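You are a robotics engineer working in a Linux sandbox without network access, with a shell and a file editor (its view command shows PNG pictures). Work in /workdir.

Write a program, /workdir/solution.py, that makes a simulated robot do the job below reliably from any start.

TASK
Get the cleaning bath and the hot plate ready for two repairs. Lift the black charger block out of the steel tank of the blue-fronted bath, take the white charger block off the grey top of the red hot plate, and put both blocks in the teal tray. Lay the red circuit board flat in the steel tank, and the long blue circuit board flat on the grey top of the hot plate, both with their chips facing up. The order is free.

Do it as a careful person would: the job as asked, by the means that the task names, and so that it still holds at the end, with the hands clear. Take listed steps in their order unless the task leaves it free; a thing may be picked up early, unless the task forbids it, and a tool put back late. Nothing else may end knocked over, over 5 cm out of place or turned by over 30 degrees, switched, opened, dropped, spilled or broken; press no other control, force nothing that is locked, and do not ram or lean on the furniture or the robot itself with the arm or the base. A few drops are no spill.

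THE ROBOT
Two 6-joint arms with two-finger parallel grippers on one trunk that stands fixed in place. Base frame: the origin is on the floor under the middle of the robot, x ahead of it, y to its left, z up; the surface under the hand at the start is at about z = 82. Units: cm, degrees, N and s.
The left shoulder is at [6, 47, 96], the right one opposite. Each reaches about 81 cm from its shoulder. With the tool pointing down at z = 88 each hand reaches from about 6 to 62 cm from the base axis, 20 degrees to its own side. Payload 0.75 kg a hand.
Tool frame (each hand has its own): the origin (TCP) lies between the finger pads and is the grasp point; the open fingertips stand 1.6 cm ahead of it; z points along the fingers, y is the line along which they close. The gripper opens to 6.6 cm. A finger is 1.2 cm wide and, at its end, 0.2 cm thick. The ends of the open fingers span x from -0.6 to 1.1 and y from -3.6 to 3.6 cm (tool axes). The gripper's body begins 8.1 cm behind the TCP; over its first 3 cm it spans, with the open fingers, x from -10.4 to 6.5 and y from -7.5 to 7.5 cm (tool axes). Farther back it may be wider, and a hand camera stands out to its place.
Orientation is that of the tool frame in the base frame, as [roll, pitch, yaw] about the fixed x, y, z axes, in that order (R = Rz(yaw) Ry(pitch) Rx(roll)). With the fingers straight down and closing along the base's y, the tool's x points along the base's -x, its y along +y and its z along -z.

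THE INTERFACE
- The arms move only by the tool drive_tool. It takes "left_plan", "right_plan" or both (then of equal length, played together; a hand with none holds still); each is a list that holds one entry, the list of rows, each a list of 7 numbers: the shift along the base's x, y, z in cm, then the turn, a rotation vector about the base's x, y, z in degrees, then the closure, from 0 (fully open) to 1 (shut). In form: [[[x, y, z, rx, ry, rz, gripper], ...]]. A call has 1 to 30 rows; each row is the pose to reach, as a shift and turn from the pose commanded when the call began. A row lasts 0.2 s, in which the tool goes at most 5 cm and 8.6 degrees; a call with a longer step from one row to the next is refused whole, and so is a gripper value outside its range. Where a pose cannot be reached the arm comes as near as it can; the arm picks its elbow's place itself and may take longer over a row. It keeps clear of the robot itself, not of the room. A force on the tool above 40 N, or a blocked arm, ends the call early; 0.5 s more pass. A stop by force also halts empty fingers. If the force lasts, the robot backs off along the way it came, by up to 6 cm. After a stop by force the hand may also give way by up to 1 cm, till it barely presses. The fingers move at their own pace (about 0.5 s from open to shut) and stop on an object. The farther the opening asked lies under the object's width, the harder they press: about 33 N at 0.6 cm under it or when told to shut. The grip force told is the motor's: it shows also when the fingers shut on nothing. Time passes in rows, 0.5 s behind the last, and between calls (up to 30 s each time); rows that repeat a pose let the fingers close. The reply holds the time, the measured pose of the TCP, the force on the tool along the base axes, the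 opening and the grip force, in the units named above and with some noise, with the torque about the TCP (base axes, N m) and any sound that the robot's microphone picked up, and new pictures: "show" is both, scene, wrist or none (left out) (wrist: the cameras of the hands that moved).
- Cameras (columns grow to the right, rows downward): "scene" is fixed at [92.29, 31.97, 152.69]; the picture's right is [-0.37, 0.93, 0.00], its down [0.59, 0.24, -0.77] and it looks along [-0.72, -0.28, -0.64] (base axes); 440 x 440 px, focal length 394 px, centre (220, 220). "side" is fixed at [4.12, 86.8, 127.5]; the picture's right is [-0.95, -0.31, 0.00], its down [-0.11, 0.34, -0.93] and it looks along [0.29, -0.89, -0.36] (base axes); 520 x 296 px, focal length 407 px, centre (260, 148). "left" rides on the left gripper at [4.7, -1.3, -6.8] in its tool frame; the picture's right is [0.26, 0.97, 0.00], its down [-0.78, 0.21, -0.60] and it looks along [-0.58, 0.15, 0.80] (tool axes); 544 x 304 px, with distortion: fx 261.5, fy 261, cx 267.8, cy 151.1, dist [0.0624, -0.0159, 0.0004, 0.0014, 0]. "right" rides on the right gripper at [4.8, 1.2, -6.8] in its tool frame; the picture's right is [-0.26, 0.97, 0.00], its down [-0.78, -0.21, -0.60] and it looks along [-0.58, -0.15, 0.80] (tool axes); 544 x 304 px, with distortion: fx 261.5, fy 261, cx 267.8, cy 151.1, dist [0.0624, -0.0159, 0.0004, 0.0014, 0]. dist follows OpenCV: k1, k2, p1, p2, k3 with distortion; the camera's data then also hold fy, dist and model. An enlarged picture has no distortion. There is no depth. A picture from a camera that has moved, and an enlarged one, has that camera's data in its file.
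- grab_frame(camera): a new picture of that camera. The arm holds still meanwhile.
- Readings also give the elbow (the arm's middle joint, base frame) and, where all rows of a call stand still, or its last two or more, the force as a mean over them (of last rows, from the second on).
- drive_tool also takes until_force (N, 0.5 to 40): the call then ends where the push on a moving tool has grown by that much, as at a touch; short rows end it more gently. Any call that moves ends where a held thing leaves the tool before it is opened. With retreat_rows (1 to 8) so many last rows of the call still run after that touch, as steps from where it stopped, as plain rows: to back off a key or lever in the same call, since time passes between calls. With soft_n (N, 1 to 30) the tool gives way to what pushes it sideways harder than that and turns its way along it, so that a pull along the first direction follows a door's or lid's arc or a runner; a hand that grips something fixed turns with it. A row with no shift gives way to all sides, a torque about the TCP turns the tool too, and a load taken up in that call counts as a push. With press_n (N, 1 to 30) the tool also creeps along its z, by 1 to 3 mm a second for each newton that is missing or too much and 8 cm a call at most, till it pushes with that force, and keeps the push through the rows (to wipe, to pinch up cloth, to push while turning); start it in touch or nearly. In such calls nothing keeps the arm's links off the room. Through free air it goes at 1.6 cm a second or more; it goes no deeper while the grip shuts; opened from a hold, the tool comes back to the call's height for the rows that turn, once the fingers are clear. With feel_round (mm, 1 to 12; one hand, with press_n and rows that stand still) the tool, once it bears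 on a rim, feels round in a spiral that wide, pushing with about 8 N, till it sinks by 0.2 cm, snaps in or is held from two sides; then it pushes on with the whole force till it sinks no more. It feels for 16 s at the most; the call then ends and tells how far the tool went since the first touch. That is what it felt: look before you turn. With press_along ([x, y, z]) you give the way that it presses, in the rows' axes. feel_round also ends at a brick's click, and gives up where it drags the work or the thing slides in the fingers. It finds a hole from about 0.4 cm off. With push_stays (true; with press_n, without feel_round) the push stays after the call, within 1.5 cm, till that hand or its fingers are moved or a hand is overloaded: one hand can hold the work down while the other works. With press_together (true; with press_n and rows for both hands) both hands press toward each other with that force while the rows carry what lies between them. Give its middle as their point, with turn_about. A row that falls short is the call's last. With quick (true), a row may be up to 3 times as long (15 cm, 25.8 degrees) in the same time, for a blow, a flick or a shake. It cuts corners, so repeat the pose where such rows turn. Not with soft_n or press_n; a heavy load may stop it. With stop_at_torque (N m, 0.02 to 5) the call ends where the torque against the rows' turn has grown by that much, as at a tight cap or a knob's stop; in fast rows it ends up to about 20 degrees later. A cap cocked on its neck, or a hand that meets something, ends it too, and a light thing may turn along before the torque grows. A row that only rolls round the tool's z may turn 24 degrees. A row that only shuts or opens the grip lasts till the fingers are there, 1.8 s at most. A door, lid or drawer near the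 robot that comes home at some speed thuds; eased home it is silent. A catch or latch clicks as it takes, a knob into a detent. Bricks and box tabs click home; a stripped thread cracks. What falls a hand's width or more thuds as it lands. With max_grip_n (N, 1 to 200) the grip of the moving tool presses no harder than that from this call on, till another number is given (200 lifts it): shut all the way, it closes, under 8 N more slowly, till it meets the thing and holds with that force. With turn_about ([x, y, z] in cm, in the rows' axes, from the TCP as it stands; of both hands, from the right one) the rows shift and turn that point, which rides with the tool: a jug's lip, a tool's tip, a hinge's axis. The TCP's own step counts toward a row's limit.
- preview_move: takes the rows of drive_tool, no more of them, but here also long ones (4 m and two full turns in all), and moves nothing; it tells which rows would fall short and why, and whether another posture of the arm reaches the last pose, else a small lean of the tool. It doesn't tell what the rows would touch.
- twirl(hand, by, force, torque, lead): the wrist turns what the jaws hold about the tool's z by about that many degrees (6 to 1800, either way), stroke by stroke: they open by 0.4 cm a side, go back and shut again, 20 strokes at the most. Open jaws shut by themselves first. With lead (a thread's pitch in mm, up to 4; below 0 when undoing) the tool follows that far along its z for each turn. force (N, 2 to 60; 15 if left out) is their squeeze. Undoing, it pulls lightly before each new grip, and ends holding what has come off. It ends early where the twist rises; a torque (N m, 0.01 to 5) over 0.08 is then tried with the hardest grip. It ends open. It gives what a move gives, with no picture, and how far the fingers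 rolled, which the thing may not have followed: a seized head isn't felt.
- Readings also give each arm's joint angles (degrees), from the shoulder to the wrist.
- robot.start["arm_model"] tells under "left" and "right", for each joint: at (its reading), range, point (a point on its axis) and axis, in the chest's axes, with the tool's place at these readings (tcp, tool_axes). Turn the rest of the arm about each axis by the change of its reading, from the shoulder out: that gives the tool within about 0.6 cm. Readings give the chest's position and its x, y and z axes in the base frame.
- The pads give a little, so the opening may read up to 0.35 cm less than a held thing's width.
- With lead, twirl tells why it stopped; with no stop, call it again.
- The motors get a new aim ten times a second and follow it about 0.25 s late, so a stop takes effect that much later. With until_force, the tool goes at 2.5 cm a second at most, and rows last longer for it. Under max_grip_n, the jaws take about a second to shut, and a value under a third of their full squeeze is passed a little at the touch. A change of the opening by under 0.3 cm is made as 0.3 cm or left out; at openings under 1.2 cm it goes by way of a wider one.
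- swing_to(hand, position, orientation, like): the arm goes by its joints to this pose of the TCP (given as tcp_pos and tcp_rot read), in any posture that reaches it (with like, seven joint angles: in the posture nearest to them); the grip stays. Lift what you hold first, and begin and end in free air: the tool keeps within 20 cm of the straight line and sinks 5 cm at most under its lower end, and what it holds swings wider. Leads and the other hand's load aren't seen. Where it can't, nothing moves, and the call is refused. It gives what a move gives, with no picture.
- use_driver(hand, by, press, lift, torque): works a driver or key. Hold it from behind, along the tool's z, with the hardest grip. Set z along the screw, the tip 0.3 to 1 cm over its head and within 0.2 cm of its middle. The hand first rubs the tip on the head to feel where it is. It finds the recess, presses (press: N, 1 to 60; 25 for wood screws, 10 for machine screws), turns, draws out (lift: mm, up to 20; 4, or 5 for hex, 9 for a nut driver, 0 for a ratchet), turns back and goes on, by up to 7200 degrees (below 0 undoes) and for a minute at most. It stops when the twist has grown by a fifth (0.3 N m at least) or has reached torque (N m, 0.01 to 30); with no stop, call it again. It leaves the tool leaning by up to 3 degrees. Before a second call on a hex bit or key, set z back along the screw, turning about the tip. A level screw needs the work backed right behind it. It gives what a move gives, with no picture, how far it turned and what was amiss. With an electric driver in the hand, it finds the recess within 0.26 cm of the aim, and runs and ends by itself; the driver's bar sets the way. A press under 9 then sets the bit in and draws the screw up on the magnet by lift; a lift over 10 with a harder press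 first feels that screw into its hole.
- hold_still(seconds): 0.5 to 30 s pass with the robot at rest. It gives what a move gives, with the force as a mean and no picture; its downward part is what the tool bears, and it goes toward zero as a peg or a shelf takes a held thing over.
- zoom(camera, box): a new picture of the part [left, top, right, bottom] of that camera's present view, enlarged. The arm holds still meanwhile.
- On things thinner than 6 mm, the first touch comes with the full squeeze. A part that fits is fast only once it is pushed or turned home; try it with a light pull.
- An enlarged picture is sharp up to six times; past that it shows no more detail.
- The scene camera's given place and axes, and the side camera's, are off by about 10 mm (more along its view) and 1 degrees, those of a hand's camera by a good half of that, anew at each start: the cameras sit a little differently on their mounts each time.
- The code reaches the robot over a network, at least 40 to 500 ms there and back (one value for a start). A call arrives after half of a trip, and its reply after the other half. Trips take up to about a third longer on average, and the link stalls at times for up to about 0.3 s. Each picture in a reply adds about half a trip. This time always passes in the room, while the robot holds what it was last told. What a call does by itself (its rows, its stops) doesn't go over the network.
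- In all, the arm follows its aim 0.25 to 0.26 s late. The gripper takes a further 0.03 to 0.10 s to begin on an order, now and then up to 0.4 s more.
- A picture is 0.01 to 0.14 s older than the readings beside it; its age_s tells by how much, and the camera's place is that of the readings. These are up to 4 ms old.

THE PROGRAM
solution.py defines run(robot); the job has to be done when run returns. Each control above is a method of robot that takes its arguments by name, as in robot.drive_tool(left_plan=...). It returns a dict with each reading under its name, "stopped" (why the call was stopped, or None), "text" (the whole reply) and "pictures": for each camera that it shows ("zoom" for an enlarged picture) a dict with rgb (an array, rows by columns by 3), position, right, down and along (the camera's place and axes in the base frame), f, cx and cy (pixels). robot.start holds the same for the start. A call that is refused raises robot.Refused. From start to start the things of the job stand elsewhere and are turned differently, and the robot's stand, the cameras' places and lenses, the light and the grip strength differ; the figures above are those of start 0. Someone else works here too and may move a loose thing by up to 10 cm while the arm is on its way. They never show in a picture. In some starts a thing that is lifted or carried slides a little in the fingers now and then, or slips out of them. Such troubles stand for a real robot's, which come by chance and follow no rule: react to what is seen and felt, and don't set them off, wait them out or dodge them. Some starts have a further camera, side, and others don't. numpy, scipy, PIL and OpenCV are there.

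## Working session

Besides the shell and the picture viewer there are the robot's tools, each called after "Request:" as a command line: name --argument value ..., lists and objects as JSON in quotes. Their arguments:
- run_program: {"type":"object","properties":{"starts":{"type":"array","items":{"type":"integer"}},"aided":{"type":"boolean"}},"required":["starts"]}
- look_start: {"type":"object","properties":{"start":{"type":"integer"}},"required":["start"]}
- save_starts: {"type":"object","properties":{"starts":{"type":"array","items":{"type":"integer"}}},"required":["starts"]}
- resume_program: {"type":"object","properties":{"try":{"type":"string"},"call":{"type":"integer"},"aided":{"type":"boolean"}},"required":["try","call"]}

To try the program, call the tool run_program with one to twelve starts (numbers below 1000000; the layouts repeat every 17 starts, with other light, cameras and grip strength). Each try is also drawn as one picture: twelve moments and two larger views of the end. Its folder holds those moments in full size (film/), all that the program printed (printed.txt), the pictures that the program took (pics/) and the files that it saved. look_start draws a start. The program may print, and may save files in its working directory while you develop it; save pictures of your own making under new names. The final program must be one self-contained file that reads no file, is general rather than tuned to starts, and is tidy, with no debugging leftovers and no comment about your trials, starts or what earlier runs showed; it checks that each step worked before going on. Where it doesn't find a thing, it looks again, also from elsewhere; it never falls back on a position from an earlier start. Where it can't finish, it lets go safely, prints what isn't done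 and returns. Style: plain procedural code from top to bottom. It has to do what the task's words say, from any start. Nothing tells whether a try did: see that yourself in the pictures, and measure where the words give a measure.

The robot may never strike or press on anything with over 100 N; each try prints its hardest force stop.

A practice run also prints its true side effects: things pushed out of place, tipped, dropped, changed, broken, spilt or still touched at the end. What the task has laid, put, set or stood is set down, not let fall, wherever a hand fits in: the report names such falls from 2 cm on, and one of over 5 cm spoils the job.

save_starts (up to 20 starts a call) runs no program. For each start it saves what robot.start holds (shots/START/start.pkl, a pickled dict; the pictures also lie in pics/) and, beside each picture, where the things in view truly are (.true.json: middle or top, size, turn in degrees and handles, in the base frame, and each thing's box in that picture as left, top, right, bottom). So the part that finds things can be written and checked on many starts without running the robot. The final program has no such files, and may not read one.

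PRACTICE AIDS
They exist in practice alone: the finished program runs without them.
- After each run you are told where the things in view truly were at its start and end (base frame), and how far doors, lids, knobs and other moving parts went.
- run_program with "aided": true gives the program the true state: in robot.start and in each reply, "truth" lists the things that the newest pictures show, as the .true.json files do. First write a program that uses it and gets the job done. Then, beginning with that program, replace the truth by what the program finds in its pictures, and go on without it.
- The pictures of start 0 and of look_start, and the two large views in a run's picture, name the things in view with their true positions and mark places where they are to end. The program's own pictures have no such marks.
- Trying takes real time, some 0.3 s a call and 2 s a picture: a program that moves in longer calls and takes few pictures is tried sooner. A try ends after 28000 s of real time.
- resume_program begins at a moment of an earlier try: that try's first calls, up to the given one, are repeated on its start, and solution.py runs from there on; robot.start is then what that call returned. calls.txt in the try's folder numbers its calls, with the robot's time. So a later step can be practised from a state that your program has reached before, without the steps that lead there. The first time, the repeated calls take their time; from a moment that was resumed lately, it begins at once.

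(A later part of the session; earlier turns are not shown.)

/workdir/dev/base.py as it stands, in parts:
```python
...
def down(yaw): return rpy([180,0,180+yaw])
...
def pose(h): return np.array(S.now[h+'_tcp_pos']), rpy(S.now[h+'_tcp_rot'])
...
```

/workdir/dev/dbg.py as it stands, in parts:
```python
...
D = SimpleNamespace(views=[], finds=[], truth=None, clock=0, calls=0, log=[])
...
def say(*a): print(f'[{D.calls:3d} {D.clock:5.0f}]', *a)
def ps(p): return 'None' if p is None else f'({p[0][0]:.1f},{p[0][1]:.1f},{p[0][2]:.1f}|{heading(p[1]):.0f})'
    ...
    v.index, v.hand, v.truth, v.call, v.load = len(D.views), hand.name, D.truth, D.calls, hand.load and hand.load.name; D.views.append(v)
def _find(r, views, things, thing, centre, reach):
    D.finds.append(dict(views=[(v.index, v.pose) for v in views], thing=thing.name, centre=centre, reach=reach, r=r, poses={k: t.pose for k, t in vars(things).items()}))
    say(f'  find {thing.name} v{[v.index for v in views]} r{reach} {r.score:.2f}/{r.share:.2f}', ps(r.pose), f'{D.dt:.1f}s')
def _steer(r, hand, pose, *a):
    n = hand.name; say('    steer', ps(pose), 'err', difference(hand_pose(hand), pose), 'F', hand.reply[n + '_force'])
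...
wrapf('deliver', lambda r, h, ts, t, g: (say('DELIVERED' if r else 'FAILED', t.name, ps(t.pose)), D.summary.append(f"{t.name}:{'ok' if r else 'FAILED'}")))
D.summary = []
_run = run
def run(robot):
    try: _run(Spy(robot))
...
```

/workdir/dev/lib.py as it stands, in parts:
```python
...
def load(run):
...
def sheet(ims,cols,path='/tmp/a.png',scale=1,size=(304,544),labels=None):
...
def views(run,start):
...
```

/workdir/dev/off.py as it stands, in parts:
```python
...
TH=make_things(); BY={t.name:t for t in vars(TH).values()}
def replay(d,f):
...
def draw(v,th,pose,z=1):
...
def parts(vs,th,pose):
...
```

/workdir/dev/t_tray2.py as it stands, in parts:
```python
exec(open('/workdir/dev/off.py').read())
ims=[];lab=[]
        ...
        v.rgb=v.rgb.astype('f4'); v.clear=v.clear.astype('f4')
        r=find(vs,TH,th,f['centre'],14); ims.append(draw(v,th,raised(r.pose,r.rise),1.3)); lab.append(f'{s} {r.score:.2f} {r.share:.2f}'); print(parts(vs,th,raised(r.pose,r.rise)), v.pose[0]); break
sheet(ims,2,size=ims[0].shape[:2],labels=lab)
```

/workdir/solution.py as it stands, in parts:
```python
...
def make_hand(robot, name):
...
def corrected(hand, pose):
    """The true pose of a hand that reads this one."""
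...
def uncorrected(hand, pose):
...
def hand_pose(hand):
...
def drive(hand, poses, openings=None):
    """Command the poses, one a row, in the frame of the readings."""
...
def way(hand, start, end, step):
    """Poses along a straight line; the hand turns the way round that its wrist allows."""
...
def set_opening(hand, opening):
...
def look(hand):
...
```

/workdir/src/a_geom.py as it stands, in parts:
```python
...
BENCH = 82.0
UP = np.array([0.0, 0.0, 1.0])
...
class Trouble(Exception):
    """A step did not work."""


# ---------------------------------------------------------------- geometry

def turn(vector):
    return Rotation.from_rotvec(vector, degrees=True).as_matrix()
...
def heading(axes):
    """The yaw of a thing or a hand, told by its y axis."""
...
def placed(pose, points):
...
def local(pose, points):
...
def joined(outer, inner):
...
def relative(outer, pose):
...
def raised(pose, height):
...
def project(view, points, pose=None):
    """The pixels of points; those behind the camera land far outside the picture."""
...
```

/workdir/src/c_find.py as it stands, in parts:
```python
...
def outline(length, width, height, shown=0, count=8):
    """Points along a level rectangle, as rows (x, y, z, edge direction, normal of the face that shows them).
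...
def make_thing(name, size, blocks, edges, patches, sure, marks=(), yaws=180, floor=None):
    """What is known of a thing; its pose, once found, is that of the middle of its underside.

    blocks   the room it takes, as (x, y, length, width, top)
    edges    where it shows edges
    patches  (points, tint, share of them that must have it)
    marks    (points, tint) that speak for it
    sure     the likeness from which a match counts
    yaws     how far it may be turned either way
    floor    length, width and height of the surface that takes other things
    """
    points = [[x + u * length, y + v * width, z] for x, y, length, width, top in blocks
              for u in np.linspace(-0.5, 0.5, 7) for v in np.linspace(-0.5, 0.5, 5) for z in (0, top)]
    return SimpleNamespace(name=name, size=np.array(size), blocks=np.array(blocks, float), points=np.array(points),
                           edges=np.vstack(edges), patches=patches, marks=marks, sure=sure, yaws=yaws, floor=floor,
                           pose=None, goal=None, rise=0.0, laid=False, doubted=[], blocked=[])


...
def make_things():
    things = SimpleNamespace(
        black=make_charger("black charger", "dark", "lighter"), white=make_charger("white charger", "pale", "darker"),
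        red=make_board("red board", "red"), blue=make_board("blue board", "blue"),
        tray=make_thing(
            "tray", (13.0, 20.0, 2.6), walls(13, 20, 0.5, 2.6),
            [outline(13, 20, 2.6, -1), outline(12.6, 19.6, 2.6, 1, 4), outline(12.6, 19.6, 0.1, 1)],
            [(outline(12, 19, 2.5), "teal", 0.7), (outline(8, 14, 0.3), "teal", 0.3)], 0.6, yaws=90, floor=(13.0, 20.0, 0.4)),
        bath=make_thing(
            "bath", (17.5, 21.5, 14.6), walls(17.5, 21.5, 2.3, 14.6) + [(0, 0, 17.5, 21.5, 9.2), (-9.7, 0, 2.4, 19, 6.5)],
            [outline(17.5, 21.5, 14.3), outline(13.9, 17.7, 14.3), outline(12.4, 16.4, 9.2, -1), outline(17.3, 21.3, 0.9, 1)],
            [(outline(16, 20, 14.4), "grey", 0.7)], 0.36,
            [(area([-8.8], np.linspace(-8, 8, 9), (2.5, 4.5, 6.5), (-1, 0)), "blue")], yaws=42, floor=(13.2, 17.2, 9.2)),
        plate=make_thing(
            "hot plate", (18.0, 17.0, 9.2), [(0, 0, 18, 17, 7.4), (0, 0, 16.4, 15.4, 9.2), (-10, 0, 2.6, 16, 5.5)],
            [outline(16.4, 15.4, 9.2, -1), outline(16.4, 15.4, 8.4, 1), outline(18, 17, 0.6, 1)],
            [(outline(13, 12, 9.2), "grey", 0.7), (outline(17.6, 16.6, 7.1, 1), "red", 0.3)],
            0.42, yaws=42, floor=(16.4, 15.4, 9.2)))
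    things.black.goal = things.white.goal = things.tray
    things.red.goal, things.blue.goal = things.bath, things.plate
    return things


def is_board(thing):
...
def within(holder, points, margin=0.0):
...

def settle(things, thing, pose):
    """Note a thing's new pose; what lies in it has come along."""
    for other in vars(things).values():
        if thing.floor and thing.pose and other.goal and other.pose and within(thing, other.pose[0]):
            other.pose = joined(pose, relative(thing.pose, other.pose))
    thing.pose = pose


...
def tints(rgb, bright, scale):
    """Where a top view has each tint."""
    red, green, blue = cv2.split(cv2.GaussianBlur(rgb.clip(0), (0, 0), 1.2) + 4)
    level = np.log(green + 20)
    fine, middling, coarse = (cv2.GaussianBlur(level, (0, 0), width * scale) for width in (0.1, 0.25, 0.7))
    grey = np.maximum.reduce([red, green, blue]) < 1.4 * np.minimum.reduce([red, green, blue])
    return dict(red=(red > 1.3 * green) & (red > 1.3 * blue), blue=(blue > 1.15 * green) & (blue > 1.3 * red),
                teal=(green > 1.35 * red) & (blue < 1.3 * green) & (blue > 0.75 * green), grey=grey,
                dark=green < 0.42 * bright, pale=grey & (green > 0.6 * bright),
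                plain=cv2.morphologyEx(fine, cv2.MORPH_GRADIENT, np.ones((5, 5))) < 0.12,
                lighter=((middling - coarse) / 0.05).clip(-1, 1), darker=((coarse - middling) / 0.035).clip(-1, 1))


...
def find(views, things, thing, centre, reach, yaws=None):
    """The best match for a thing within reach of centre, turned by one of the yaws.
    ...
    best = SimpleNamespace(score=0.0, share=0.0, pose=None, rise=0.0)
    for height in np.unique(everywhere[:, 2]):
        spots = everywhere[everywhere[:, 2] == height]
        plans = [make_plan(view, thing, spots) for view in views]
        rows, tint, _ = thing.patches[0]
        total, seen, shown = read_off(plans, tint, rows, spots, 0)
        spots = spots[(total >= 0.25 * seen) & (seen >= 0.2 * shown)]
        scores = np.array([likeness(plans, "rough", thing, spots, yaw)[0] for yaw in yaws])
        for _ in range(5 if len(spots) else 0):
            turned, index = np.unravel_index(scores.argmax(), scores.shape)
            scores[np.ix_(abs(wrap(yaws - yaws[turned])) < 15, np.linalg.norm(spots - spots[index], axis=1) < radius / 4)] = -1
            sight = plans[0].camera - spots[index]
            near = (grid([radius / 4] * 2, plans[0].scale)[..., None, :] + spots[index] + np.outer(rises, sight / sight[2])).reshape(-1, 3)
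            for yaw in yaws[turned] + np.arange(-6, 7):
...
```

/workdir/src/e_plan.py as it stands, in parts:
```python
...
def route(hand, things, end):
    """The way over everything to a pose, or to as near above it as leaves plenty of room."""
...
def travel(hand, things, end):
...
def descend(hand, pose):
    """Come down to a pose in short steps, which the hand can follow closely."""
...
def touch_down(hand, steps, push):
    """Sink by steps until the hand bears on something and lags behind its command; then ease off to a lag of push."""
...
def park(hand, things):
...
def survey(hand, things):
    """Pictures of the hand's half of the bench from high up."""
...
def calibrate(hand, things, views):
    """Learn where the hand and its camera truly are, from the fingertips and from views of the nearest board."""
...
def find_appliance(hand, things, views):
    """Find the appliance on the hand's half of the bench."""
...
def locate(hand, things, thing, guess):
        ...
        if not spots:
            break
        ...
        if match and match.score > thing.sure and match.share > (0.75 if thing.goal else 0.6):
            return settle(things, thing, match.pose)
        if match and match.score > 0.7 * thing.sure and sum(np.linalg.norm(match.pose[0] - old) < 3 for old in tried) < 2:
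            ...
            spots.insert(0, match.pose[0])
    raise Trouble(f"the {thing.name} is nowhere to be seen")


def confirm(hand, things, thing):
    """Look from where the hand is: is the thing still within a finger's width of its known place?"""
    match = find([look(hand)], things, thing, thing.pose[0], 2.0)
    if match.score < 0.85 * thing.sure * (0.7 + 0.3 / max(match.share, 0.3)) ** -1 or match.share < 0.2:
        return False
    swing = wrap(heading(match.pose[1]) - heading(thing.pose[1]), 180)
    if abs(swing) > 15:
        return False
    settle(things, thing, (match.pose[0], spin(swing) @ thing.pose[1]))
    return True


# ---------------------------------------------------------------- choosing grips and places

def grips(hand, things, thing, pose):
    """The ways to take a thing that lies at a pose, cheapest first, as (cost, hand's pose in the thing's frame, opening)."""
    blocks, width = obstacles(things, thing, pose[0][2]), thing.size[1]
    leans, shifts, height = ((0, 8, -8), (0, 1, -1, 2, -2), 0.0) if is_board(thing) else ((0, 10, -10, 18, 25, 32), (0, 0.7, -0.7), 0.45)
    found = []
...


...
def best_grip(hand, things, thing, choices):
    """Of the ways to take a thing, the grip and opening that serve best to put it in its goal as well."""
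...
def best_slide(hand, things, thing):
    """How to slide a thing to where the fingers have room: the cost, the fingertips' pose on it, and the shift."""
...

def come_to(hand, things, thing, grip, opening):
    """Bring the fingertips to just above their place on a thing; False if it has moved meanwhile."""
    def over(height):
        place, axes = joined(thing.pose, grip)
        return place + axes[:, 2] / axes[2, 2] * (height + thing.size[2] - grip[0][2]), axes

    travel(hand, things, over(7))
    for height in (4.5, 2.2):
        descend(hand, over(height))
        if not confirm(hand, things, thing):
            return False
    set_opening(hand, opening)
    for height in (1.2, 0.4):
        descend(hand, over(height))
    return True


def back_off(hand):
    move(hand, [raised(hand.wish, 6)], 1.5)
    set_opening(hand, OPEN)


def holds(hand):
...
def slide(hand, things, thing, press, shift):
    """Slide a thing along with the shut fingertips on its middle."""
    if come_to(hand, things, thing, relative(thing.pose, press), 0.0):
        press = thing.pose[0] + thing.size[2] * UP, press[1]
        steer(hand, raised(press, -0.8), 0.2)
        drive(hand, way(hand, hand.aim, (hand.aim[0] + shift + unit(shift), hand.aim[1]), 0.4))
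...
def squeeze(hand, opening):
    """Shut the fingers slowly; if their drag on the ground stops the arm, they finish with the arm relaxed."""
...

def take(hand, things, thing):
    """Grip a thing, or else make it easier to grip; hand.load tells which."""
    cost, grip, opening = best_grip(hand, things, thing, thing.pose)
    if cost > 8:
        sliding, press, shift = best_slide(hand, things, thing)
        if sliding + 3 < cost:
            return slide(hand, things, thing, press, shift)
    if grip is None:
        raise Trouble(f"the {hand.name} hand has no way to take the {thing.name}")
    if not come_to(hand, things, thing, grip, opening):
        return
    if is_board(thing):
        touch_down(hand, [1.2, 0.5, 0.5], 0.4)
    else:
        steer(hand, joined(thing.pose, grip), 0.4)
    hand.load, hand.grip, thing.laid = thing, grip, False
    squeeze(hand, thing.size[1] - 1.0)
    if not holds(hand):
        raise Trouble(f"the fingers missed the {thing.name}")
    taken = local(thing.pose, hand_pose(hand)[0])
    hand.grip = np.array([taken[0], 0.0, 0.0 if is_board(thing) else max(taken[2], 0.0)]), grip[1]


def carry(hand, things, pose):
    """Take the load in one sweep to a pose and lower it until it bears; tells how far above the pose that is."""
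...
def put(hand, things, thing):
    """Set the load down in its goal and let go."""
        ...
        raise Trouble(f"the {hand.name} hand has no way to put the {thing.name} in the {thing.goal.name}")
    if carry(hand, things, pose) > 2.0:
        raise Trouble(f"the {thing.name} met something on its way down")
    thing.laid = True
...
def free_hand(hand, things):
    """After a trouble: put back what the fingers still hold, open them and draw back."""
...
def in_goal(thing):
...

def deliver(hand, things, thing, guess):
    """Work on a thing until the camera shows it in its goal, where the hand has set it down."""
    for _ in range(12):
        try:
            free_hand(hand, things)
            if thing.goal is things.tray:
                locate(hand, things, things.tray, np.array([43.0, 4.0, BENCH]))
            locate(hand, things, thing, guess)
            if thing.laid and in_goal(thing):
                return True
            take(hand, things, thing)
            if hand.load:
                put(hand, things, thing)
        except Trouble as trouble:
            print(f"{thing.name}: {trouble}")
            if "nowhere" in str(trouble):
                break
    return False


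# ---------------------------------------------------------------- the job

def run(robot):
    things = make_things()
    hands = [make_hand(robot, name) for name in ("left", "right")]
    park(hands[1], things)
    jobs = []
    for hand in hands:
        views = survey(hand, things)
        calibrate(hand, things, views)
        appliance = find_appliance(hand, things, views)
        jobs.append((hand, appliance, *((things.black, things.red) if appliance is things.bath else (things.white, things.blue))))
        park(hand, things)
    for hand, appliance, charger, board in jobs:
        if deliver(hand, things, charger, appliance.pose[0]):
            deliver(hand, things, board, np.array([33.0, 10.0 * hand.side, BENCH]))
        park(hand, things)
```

View /tmp/a.png

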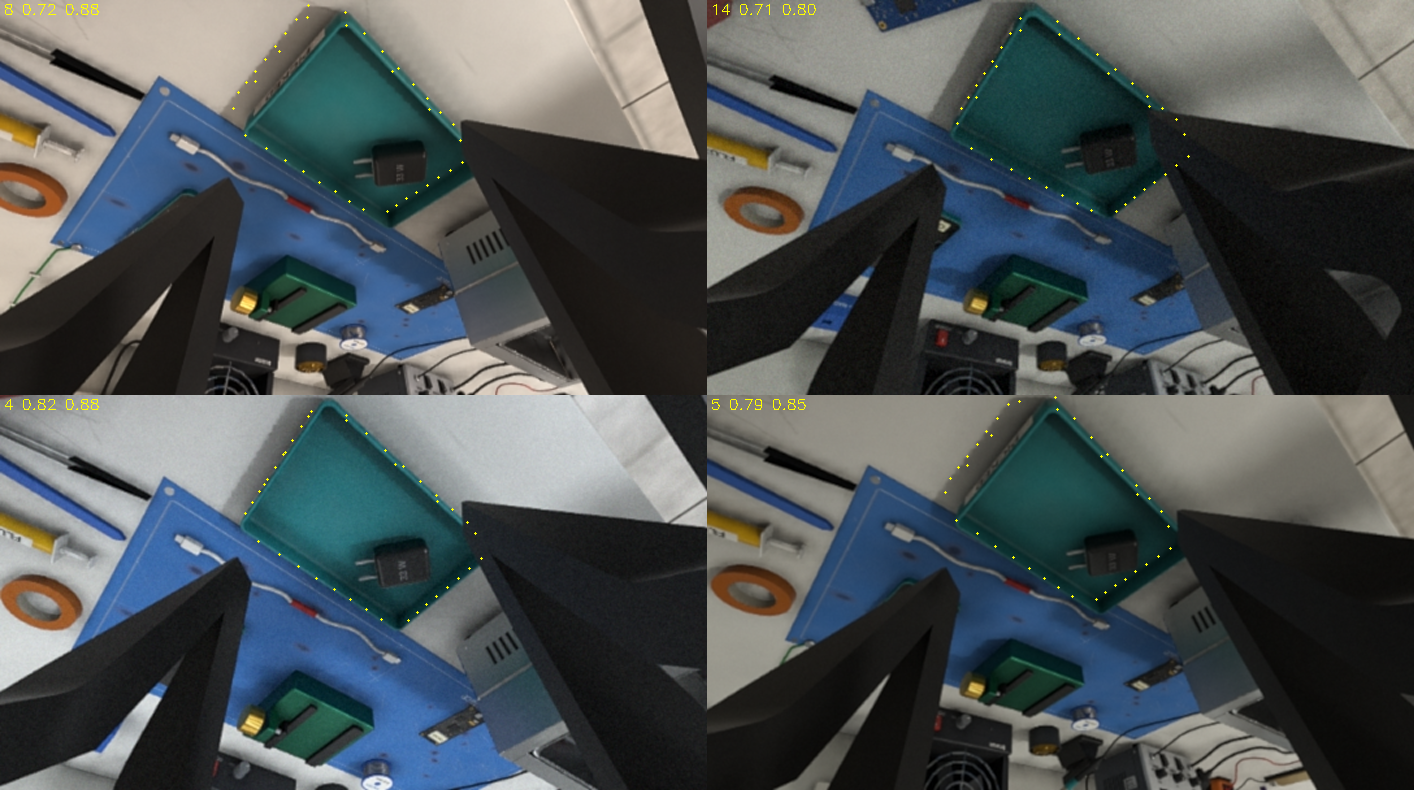

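```bash
cd /workdir && python3 - <<'E'
p='src/c_find.py'; s=open(p).read()
s=s.replace('[(outline(12, 19, 2.5), "teal", 0.7), (outline(8, 14, 0.3), "teal", 0.3)], 0.6,','[(outline(12.2, 19.2, 2.5), "teal", 0.97), (outline(8, 14, 0.3), "teal", 0.3)], 0.55,')
open(p,'w').write(s)
E
python3 dev/t_tray.py 'runs/010_*/views.pkl';  python3 dev/t_tray.py 'runs/009_*/views.pkl'; python3 dev/t_tray2.py 010 8,14,4,5 >/dev/null
```

```text
start1 left old 0.84 [-0.5 -0.5] new 0.84 [-0.5 -0.5] rise 0.0 0.5s | right old 0.75 [ 1.  -1.5] new 0.78 [ 1.2 -1.1] rise -0.4 0.5s
start11 left old 0.68 [-0.8 -0.1] new 0.68 [-0.8 -0.1] rise 0.0 0.5s | right old 0.72 [ 0.2 -0.6] new 0.73 [ 0.6 -0.4] rise -0.4 0.5s
start12 left old 0.76 [-0.2  0.5] new 0.78 [-0.1  0.4] rise -0.4 0.5s | right old 0.72 [-0.2  0.7] new 0.61 [0.1 3.3] rise 0.4 0.5s
start13 left old 0.75 [-1.2 -0.8] new 0.76 [-1.1 -0.6] rise -0.4 0.4s | right old 0.79 [ 1.  -1.5] new 0.79 [ 1.  -1.5] rise 0.0 0.4s
start14 left old 0.83 [-0.3  0.2] new 0.86 [-0.1  0.1] rise -0.4 0.4s | right old 0.69 [-1.  -1.7] new 0.71 [-1.   0.3] rise 0.4 0.4s
start2 left old 0.76 [ 0.3 -0. ] new 0.81 [ 0.4 -0.1] rise -0.4 0.4s | right old 0.76 [ 1. -1.] new 0.81 [ 1.3 -0.4] rise -0.8 0.4s
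start4 left old 0.80 [-0.5  0.3] new 0.80 [-0.5  0.3] rise 0.0 0.4s | right old 0.77 [ 0.  -1.5] new 0.82 [ 0.1 -0.4] rise 0.4 0.4s
start5 left old 0.77 [0.5 0.7] new 0.77 [0.7 0.6] rise -0.4 0.5s | right old 0.67 [ 0.3 -0.1] new 0.75 [0.8 1.1] rise -1.2 0.5s
start6 left old 0.78 [-0.7  0.5] new 0.76 [-0.7  0.5] rise 0.0 0.5s | right old 0.72 [-1.   0.7] new 0.78 [-0.7  1.2] rise -0.8 0.5s
start7 left old 0.81 [-1.8 -2. ] new 0.81 [-1.8 -2. ] rise 0.0 0.4s | right old 0.75 [ 1. -0.] new 0.76 [ 0.8 -0.5] rise 0.4 0.4s
start8 left old 0.72 [-1.2 -1.2] new 0.72 [-1.1 -1.4] rise -0.4 0.4s | right old 0.72 [-0.6 -3.1] new 0.69 [-0.6 -1.1] rise 0.4 0.4s
start9 left old 0.87 [0.7 0.5] new 0.87 [0.7 0.5] rise 0.0 0.3s | right old 0.74 [-0.8  0.5] new 0.78 [-0.6  0.9] rise -0.4 0.4s
start0 left old 0.77 [0.  1.2] new 0.77 [0.  1.2] rise 0.0 0.4s | right old 0.65 [-0.5  1. ] new 0.66 [-0.3  1.2] rise -0.4 0.5s
start1 left old 0.85 [-1.  -0.3] new 0.85 [-1.  -0.3] rise 0.0 0.5s | right old 0.76 [ 0.6 -1.1] new 0.80 [ 1.  -0.7] rise -0.4 0.5s
start10 left old 0.78 [-1.  -0.3] new 0.79 [-0.9 -0.4] rise -0.4 0.4s | right old 0.71 [-0.8 -0.2] new 0.72 [-0.4  0.3] rise -0.4 0.4s
start15 left old 0.74 [-1.5 -0.5] new 0.74 [-1.5 -0.5] rise 0.0 0.4s | right old 0.77 [-2.1 -0.1] new 0.81 [-2.2 -0.2] rise 0.4 0.4s
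start2 left old 0.73 [-0.2 -0.3] new 0.80 [ 0.2 -0.5] rise -0.8 0.5s | right old 0.76 [ 0.5 -1. ] new 0.81 [ 1.1 -0.4] rise -0.8 0.5s
start3 left old 0.81 [-0.5 -0. ] new 0.81 [-0.5 -0. ] rise 0.0 0.4s | right old 0.76 [-1.1  0.5] new 0.77 [-1.2  0.3] rise 0.4 0.4s
start4 left old 0.79 [-0.5  0.3] new 0.79 [-0.5  0.3] rise 0.0 0.4s | right old 0.77 [0.4 0.4] new 0.82 [0.2 0. ] rise 0.4 0.4s
start5 left old 0.78 [0.3 0.7] new 0.80 [0.4 0.6] rise -0.4 0.5s | right old 0.68 [ 0.2 -0.3] new 0.76 [0.5 0.7] rise -0.8 0.5s
```

```bash
cd /workdir && cat > dev/t_tray3.py <<'E'
exec(open('/workdir/dev/off.py').read())
ims=[];lab=[]
for s in sys.argv[1].split(','):
    d=pickle.load(open(f'runs/{s}/views.pkl','rb'))
    for f in d['finds']:
        if f['thing']!='tray': continue
        vs,th=replay(d,f); v=vs[0]
        if v.hand!='right': continue
        v.rgb=v.rgb.astype('f4'); v.clear=v.clear.astype('f4')
        r=find(vs,TH,th,f['centre'],14); ims.append(draw(v,th,raised(r.pose,r.rise),1)); lab.append(f'{s} {r.score:.2f} {r.share:.2f}'); print(parts(vs,th,raised(r.pose,r.rise)))
        ims.append(tints(v.rgb,200,8)['teal'].astype('u1')*255); lab.append('')
        px=project(v,placed(r.pose,[[0,-5,0.4],[-6.3,0,2.6],[0,-9.8,2.6]])).astype(int); print([v.rgb[y,x] for x,y in px])
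        break
sheet(ims,2,size=ims[0].shape[:2],labels=lab)
E
python3 dev/t_tray3.py 010_start12,010_start8,009_start0
```

```text
sharp 0.73 (15/16) sharp 0.20 (6/8) sharp 0.77 (12/16) teal 1.00 (27/32) teal 0.91 (32/32)
[array([34., 75., 73.], dtype=float32), array([38., 81., 79.], dtype=float32), array([38., 79., 76.], dtype=float32)]
sharp 0.73 (14/16) sharp 0.45 (7/8) sharp 0.73 (14/16) teal 1.00 (27/32) teal 0.78 (32/32)
[array([ 49., 108., 107.], dtype=float32), array([ 62., 110., 108.], dtype=float32), array([ 53., 107., 105.], dtype=float32)]
sharp 0.76 (14/16) sharp 0.31 (5/8) sharp 0.84 (10/16) teal 1.00 (26/32) teal 0.84 (32/32)
[array([36., 76., 74.], dtype=float32), array([15., 41., 41.], dtype=float32), array([33., 71., 72.], dtype=float32)]
```

View /tmp/a.png

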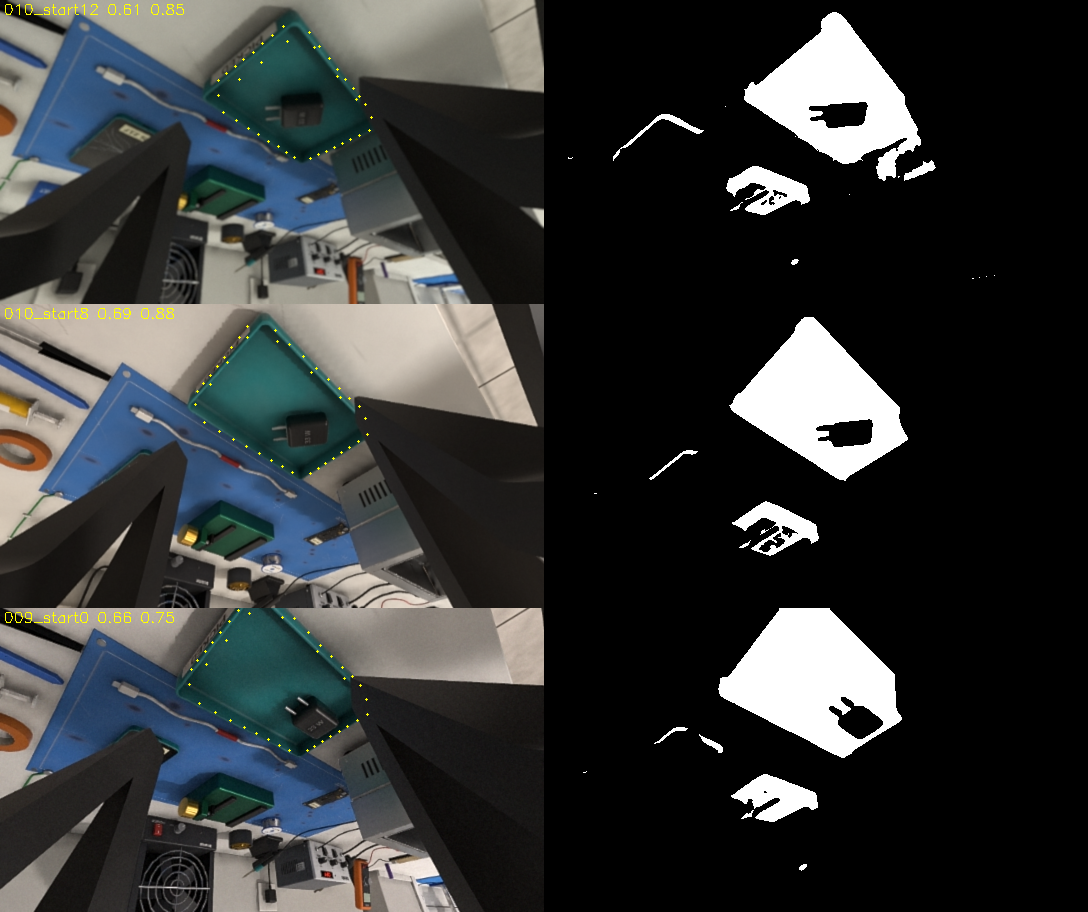

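```bash
cd /workdir && python3 - <<'E'
p='src/c_find.py'; s=open(p).read()
s=s.replace('[(outline(12.2, 19.2, 2.5), "teal", 0.97), (outline(8, 14, 0.3), "teal", 0.3)], 0.55,','[(outline(12, 19, 2.5), "teal", 0.9), (outline(8, 14, 0.3), "teal", 0.3),\n             (np.vstack([outline(14.2, 21.2, 2.6, -1), outline(14, 21, 0, 1)]), "not teal", 0.9)], 0.55,')
s=s.replace('''    return dict(red=(red > 1.3 * green) & (red > 1.3 * blue), blue=(blue > 1.15 * green) & (blue > 1.3 * red),
                teal=(green > 1.35 * red) & (blue < 1.3 * green) & (blue > 0.75 * green), grey=grey,''','''    teal = (green > 1.35 * red) & (blue < 1.3 * green) & (blue > 0.75 * green)
    return dict(red=(red > 1.3 * green) & (red > 1.3 * blue), blue=(blue > 1.15 * green) & (blue > 1.3 * red),
                teal=teal, not_teal=~teal, grey=grey,''').replace('"not teal"','"not_teal"')
s=s.replace("for _ in range(5 if len(spots) else 0):","for _ in range(6 if len(spots) else 0):").replace("axis=1) < radius / 4)] = -1","axis=1) < radius / 6.5)] = -1")
open(p,'w').write(s)
E
python3 dev/t_tray.py 'runs/010_*/views.pkl';  python3 dev/t_tray.py 'runs/009_*/views.pkl'
```

```text
start1 left old 0.84 [-0.5 -0.5] new 0.84 [-0.5 -0.5] rise 0.0 0.7s | right old 0.75 [ 1.  -1.5] new 0.78 [ 1.2 -1.1] rise -0.4 0.7s
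start11 left old 0.68 [-0.8 -0.1] new 0.68 [-0.8 -0.1] rise 0.0 0.7s | right old 0.72 [ 0.2 -0.6] new 0.73 [ 0.6 -0.4] rise -0.4 0.7s
start12 left old 0.76 [-0.2  0.5] new 0.75 [0.2 0.4] rise -0.4 0.7s | right old 0.72 [-0.2  0.7] new 0.50 [0.3 3. ] rise 0.8 0.6s
start13 left old 0.75 [-1.2 -0.8] new 0.76 [-1.1 -0.6] rise -0.4 0.7s | right old 0.79 [ 1.  -1.5] new 0.79 [ 1.  -1.5] rise 0.0 0.7s
start14 left old 0.83 [-0.3  0.2] new 0.86 [-0.1  0.1] rise -0.4 0.6s | right old 0.69 [-1.  -1.7] new 0.71 [-1.   0.3] rise 0.4 0.6s
start2 left old 0.76 [ 0.3 -0. ] new 0.81 [ 0.4 -0.1] rise -0.4 0.6s | right old 0.76 [ 1. -1.] new 0.81 [ 1.3 -0.4] rise -0.8 0.7s
start4 left old 0.80 [-0.5  0.3] new 0.80 [-0.5  0.3] rise 0.0 0.7s | right old 0.77 [ 0.  -1.5] new 0.82 [ 0.1 -0.4] rise 0.4 0.6s
start5 left old 0.77 [0.5 0.7] new 0.77 [0.7 0.6] rise -0.4 0.6s | right old 0.67 [ 0.3 -0.1] new 0.74 [0.8 1.1] rise -1.2 0.7s
start6 left old 0.78 [-0.7  0.5] new 0.74 [-0.6  0.8] rise 0.4 0.7s | right old 0.72 [-1.   0.7] new 0.77 [-0.7  1.2] rise -0.8 0.7s
start7 left old 0.81 [-1.8 -2. ] new 0.81 [-1.8 -2. ] rise 0.0 0.6s | right old 0.75 [ 1. -0.] new 0.76 [ 0.8 -0.5] rise 0.4 0.6s
start8 left old 0.72 [-1.2 -1.2] new 0.72 [-1.2 -1.2] rise 0.0 0.7s | right old 0.72 [-0.6 -3.1] new 0.69 [-0.6 -1.1] rise 0.4 0.6s
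start9 left old 0.87 [0.7 0.5] new 0.87 [0.5 0.6] rise 0.4 0.6s | right old 0.74 [-0.8  0.5] new 0.79 [-0.6  0.9] rise -0.4 0.6s
start0 left old 0.77 [0.  1.2] new 0.77 [0.  1.2] rise 0.0 0.7s | right old 0.65 [-0.5  1. ] new 0.65 [-0.5  1. ] rise 0.0 0.7s
start1 left old 0.85 [-1.  -0.3] new 0.85 [-1.  -0.3] rise 0.0 0.6s | right old 0.76 [ 0.6 -1.1] new 0.80 [ 1.  -0.7] rise -0.4 0.7s
start10 left old 0.78 [-1.  -0.3] new 0.79 [-0.9 -0.4] rise -0.4 0.7s | right old 0.71 [-0.8 -0.2] new 0.72 [-0.4  0.3] rise -0.4 0.7s
start15 left old 0.74 [-1.5 -0.5] new 0.74 [-1.5 -0.5] rise 0.0 0.7s | right old 0.77 [-2.1 -0.1] new 0.81 [-2.3 -0.2] rise 0.4 0.7s
start2 left old 0.73 [-0.2 -0.3] new 0.80 [ 0.2 -0.5] rise -0.8 0.7s | right old 0.76 [ 0.5 -1. ] new 0.81 [ 1.1 -0.3] rise -0.8 0.7s
start3 left old 0.81 [-0.5 -0. ] new 0.81 [-0.5 -0. ] rise 0.0 0.6s | right old 0.76 [-1.1  0.5] new 0.77 [-1.2  0.3] rise 0.4 0.6s
start4 left old 0.79 [-0.5  0.3] new 0.79 [-0.5  0.3] rise 0.0 0.7s | right old 0.77 [0.4 0.4] new 0.82 [0.2 0. ] rise 0.4 0.7s
start5 left old 0.78 [0.3 0.7] new 0.80 [0.4 0.6] rise -0.4 0.8s | right old 0.68 [ 0.2 -0.3] new 0.74 [0.5 0.5] rise -0.8 0.8s
```

```bash
cd /workdir && cat > /tmp/t.py <<'E'
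exec(open('/workdir/dev/off.py').read())
d=pickle.load(open(f'runs/010_start12/views.pkl','rb'))
for f in d['finds']:
    if f['thing']!='tray': continue
    vs,th=replay(d,f); v=vs[0]
    if v.hand!='right': continue
    v.rgb=v.rgb.astype('f4'); v.clear=v.clear.astype('f4'); ims=[]
    p0=f['r'].pose; print(p0[0],v.pose[0])
    for dy in (0,0.7,1.4):
        p=(p0[0]+[0,dy,0],p0[1]); print(dy,parts(vs,th,p)); ims.append(draw(v,th,p,2.5)[:450,450:1000])
    break
sheet(ims,3,size=ims[0].shape[:2])
E
python3 /tmp/t.py
```

```text
[42.01 11.21 82.  ] [ 28.71  -8.68 107.03]
0 sharp 0.70 (15/16) sharp 0.65 (7/8) sharp 0.85 (13/16) teal 0.72 (29/32) teal 0.72 (32/32) not_teal 0.42 (26/32)
0.7 sharp 0.51 (15/16) sharp 0.45 (6/8) sharp 0.66 (13/16) teal 0.71 (28/32) teal 0.75 (32/32) not_teal 0.40 (25/32)
1.4 sharp 0.46 (15/16) sharp 0.61 (6/8) sharp 0.49 (13/16) teal 1.00 (28/32) teal 0.81 (32/32) not_teal 0.44 (27/32)
```

View /tmp/a.png

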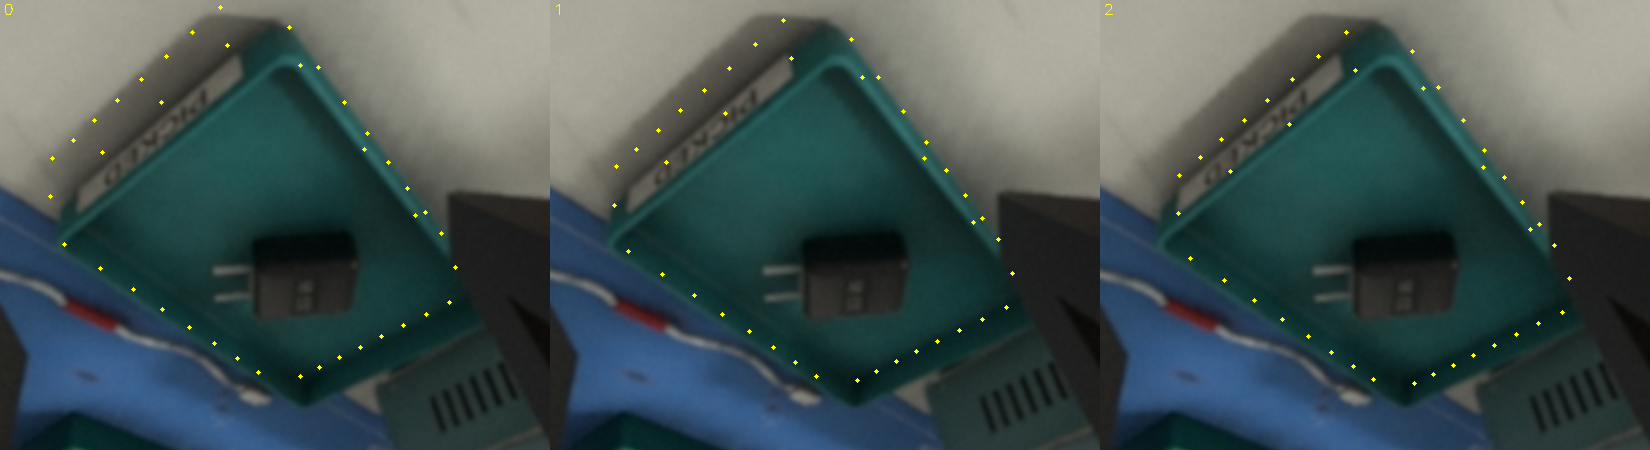

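```bash
cd /workdir && python3 - <<'E'
p='src/c_find.py'; s=open(p).read()
s=s.replace('[(outline(12, 19, 2.5), "teal", 0.9), (outline(8, 14, 0.3), "teal", 0.3),\n             (np.vstack([outline(14.2, 21.2, 2.6, -1), outline(14, 21, 0, 1)]), "not_teal", 0.9)], 0.55,','[(outline(12.2, 19.2, 2.5), "teal", 0.97), (outline(8, 14, 0.3), "teal", 0.3)], 0.55,')
s=s.replace('''    teal = (green > 1.35 * red) & (blue < 1.3 * green) & (blue > 0.75 * green)
    return dict(red=(red > 1.3 * green) & (red > 1.3 * blue), blue=(blue > 1.15 * green) & (blue > 1.3 * red),
                teal=teal, not_teal=~teal, grey=grey,''','''    return dict(red=(red > 1.3 * green) & (red > 1.3 * blue), blue=(blue > 1.15 * green) & (blue > 1.3 * red),
                teal=(green > 1.35 * red) & (blue < 1.3 * green) & (blue > 0.75 * green), grey=grey,''')
s=s.replace('''def settle(things, thing, pose):
    """Note a thing's new pose; what lies in it has come along."""
    for other in vars(things).values():
        if thing.floor and thing.pose and other.goal and other.pose and within(thing, other.pose[0]):
            other.pose = joined(pose, relative(thing.pose, other.pose))
    thing.pose = pose
''','''def settle(things, thing, match):
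    """Note where a thing has been found; what lies in it has come along."""
    for other in vars(things).values():
        if thing.floor and thing.pose and other.goal and other.pose and within(thing, other.pose[0]):
            other.pose = joined(match.pose, relative(thing.pose, other.pose))
    thing.pose, thing.rise = match.pose, match.rise
''')
open(p,'w').write(s)

p='src/e_plan.py'; s=open(p).read()
s=s.replace("return settle(things, thing, match.pose)","return settle(things, thing, match)")
s=s.replace('''    raise Trouble(f"the {thing.name} is nowhere to be seen")''','''    raise Lost(f"the {thing.name} is nowhere to be seen")''')
old=s[s.index("def confirm("):s.index("# ---------------------------------------------------------------- choosing grips")]
new='''def confirm(hand, things, thing):
    """Look from where the hand is: is the thing still within a finger's width of its known place?"""
    match = find([look(hand)], things, thing, thing.pose[0], 1.4, heading(thing.pose[1]) + np.array([-5, 5]))
    if match.share < 0.2 or match.score * (0.7 + 0.3 / match.share) < 0.8 * thing.sure:
        return False
    settle(things, thing, match)
    return True


'''
s=s.replace(old,new)
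s=s.replace("0, 0.7, -0.7), 0.45)","0, 0.7, -0.7), 0.2)")
old=s[s.index("def come_to("):s.index("def back_off(")]
new='''def come_to(hand, things, thing, grip, opening):
    """Bring the fingertips to just above their place on a thing; False if it seems to have moved meanwhile."""
    def over(height):
        place, axes = joined(raised(thing.pose, thing.rise), grip)
        return place + axes[:, 2] / axes[2, 2] * (height + thing.size[2] - grip[0][2]), axes

    found_again = any(np.linalg.norm(thing.pose[0] - spot) < 1.5 for spot in thing.doubted)
    travel(hand, things, over(7))
    for height in (4.5, 2.2):
        descend(hand, over(height))
        if not confirm(hand, things, thing) and not found_again:
            thing.doubted.append(thing.pose[0])
            return False
    set_opening(hand, opening)
    for height in (1.2, 0.4):
        descend(hand, over(height))
    return True


'''
s=s.replace(old,new)
s=s.replace("""        press = thing.pose[0] + thing.size[2] * UP, press[1]
""","""        press = thing.pose[0] + (thing.size[2] + thing.rise) * UP, press[1]
""")
old=s[s.index("def take("):s.index("def carry(")]
new='''def take(hand, things, thing):
    """Grip a thing, or else make it easier to grip; hand.load tells which."""
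    choices = grips(hand, things, thing, thing.pose)
    cost = choices[0][0] if choices else np.inf
    if cost > 4 + 2 * thing.slides:
        sliding, press, shift = best_slide(hand, things, thing)
        if sliding + 1 < cost:
            return slide(hand, things, thing, press, shift)
    if not choices:
        raise Trouble(f"the {hand.name} hand has no way to take the {thing.name}")
    _, grip, opening = best_grip(hand, things, thing, choices)
    if not come_to(hand, things, thing, grip, opening):
        return
    if not is_board(thing):
        descend(hand, raised(joined(thing.pose, grip), thing.rise + 0.7))
    touch_down(hand, [1.2, 0.5, 0.5], 0.4 if is_board(thing) else -0.2)
    hand.load, hand.grip, thing.laid = thing, grip, False
    squeeze(hand, thing.size[1] - 1.0)
    if not holds(hand):
        raise Trouble(f"the fingers missed the {thing.name}")
    hand.grip = np.array([local(thing.pose, hand_pose(hand)[0])[0], *grip[0][1:]]), grip[1]


'''
s=s.replace(old,new)
s=s.replace("        back_off(hand)\n\n\ndef squeeze","        thing.slides += 1\n        back_off(hand)\n\n\ndef squeeze")
s=s.replace('''    if carry(hand, things, pose) > 2.0:
''','''    if carry(hand, things, pose) > 2.0 + thing.goal.rise:
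        thing.blocked.append(pose[0])
''')
old=s[s.index("def deliver("):]
new='''def deliver(hand, things, thing, guess):
    """Work on a thing until the camera shows it in its goal, where the hand has set it down."""
    for _ in range(12):
        try:
            free_hand(hand, things)
            if thing.goal is things.tray:
                locate(hand, things, things.tray, np.array([43.0, 4.0, BENCH]))
            locate(hand, things, thing, guess)
            if thing.laid and in_goal(thing):
                return True
            take(hand, things, thing)
            if hand.load:
                put(hand, things, thing)
        except Trouble as trouble:
            print(f"{thing.name}: {trouble}")
            if isinstance(trouble, Lost):
                break
    free_hand(hand, things)
    return False


# ---------------------------------------------------------------- the job

def run(robot):
    things = make_things()
    hands = [make_hand(robot, name) for name in ("left", "right")]
    park(hands[1], things)
    jobs = []
    for hand in hands:
        views = survey(hand, things)
        calibrate(hand, things, views)
        appliance = find_appliance(hand, things, views)
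        jobs.append((hand, appliance, *((things.black, things.red) if appliance is things.bath else (things.white, things.blue))))
        if hand is hands[0]:
            park(hand, things)
    for hand, appliance, charger, board in jobs[::-1]:
        if deliver(hand, things, charger, appliance.pose[0]):
            deliver(hand, things, board, np.array([33.0, 10.0 * hand.side, BENCH]))
        park(hand, things)
'''
s=s.replace(old,new)
open(p,'w').write(s)
p='src/a_geom.py'; s=open(p).read()
s=s.replace('''    """A step did not work."""
''','''    """A step did not work."""


class Lost(Trouble):
    """A thing was not found."""
''')
open(p,'w').write(s)
p='src/c_find.py'; s=open(p).read()
s=s.replace("rise=0.0, laid=False, doubted=[], blocked=[])","rise=0.0, laid=False, slides=0, doubted=[], blocked=[])")
open(p,'w').write(s)
p='dev/dbg.py'; s=open(p).read()
s=s.replace("def _find(r, views, things, thing, centre, reach):","def _find(r, views, things, thing, centre, reach, yaws=None):")
s=s.replace("ps(r.pose), f'{D.dt:.1f}s')\ndef _steer","ps(r.pose), f'rise {r.rise:.1f} {D.dt:.1f}s')\ndef _steer")
s=s.replace("D.summary = []\n","D.summary = []\n#EXTRA\n")
open(p,'w').write(s)
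E
cat > dev/build.sh <<'E'
cd /workdir
if [ "$1" = final ]; then cat src/*.py > solution.py; else cat src/*.py dev/dbg.py $1 > solution.py; fi
python3 -m py_compile solution.py && wc -l solution.py
E
cat > dev/x_drop.py <<'E'

# ---- experiment: let go of the load somewhere on its way, then look
import random
DROPS = dict(n={}, per=2)
_carry0 = carry
def truth_near(thing):
    out = []
    for t in D.truth or []:
        if t['name'] == ('logic board' if is_board(thing) else 'wall charger'):
            out.append((t['centre'], t['tilt'], t['foot_top_z'], t['yaw'], t['size']))
    return out
def carry(hand, things, pose):
    th = hand.load
    k = DROPS['n'].get(th.name, 0)
    at, low = joined(pose, hand.grip), 0.9 if is_board(hand.load) else 2.9
    if k >= DROPS['per']: return _carry0(hand, things, pose)
    if np.linalg.norm(at[0] - hand.wish[0]) < 1.5: return _carry0(hand, things, pose)
    DROPS['n'][th.name] = k + 1
    path = [raised(hand.wish, 0.6), raised(hand.wish, 1.8)] + route(hand, things, raised(at, low + 3.5)) + [raised(at, low + 3.5), raised(at, low + 1.7)]
    poses = [hand.aim]
    for p in path: poses += way(hand, poses[-1], uncorrected(hand, p), 4.2)
    rnd = random.Random(int(abs(hand.aim[0][0] * 1e5)))
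    i = rnd.randint(3, len(poses) - 3)
    poses = poses[1:i + 4]
    say('DROP', th.name, 'row', i, 'at', ps(corrected(hand, poses[min(i + 1, len(poses) - 1)])))
    hand.wish = corrected(hand, poses[-1]); hand.wish = hand.wish[0], path[-1][1] if 0 else hand.wish[1]
    drive(hand, poses, [hand.opening] * i + [th.size[1] + 0.5] * (len(poses) - i))
    raise Trouble('dropped on purpose')
_locate0 = locate
def locate(hand, things, thing, guess):
    if not thing.goal: return _locate0(hand, things, thing, guess)
    try: _locate0(hand, things, thing, guess)
    finally: say('TRUTH', thing.name, ps(thing.pose), truth_near(thing))
E
sh dev/build.sh dev/x_drop.py
```

```text
1090 solution.py
```

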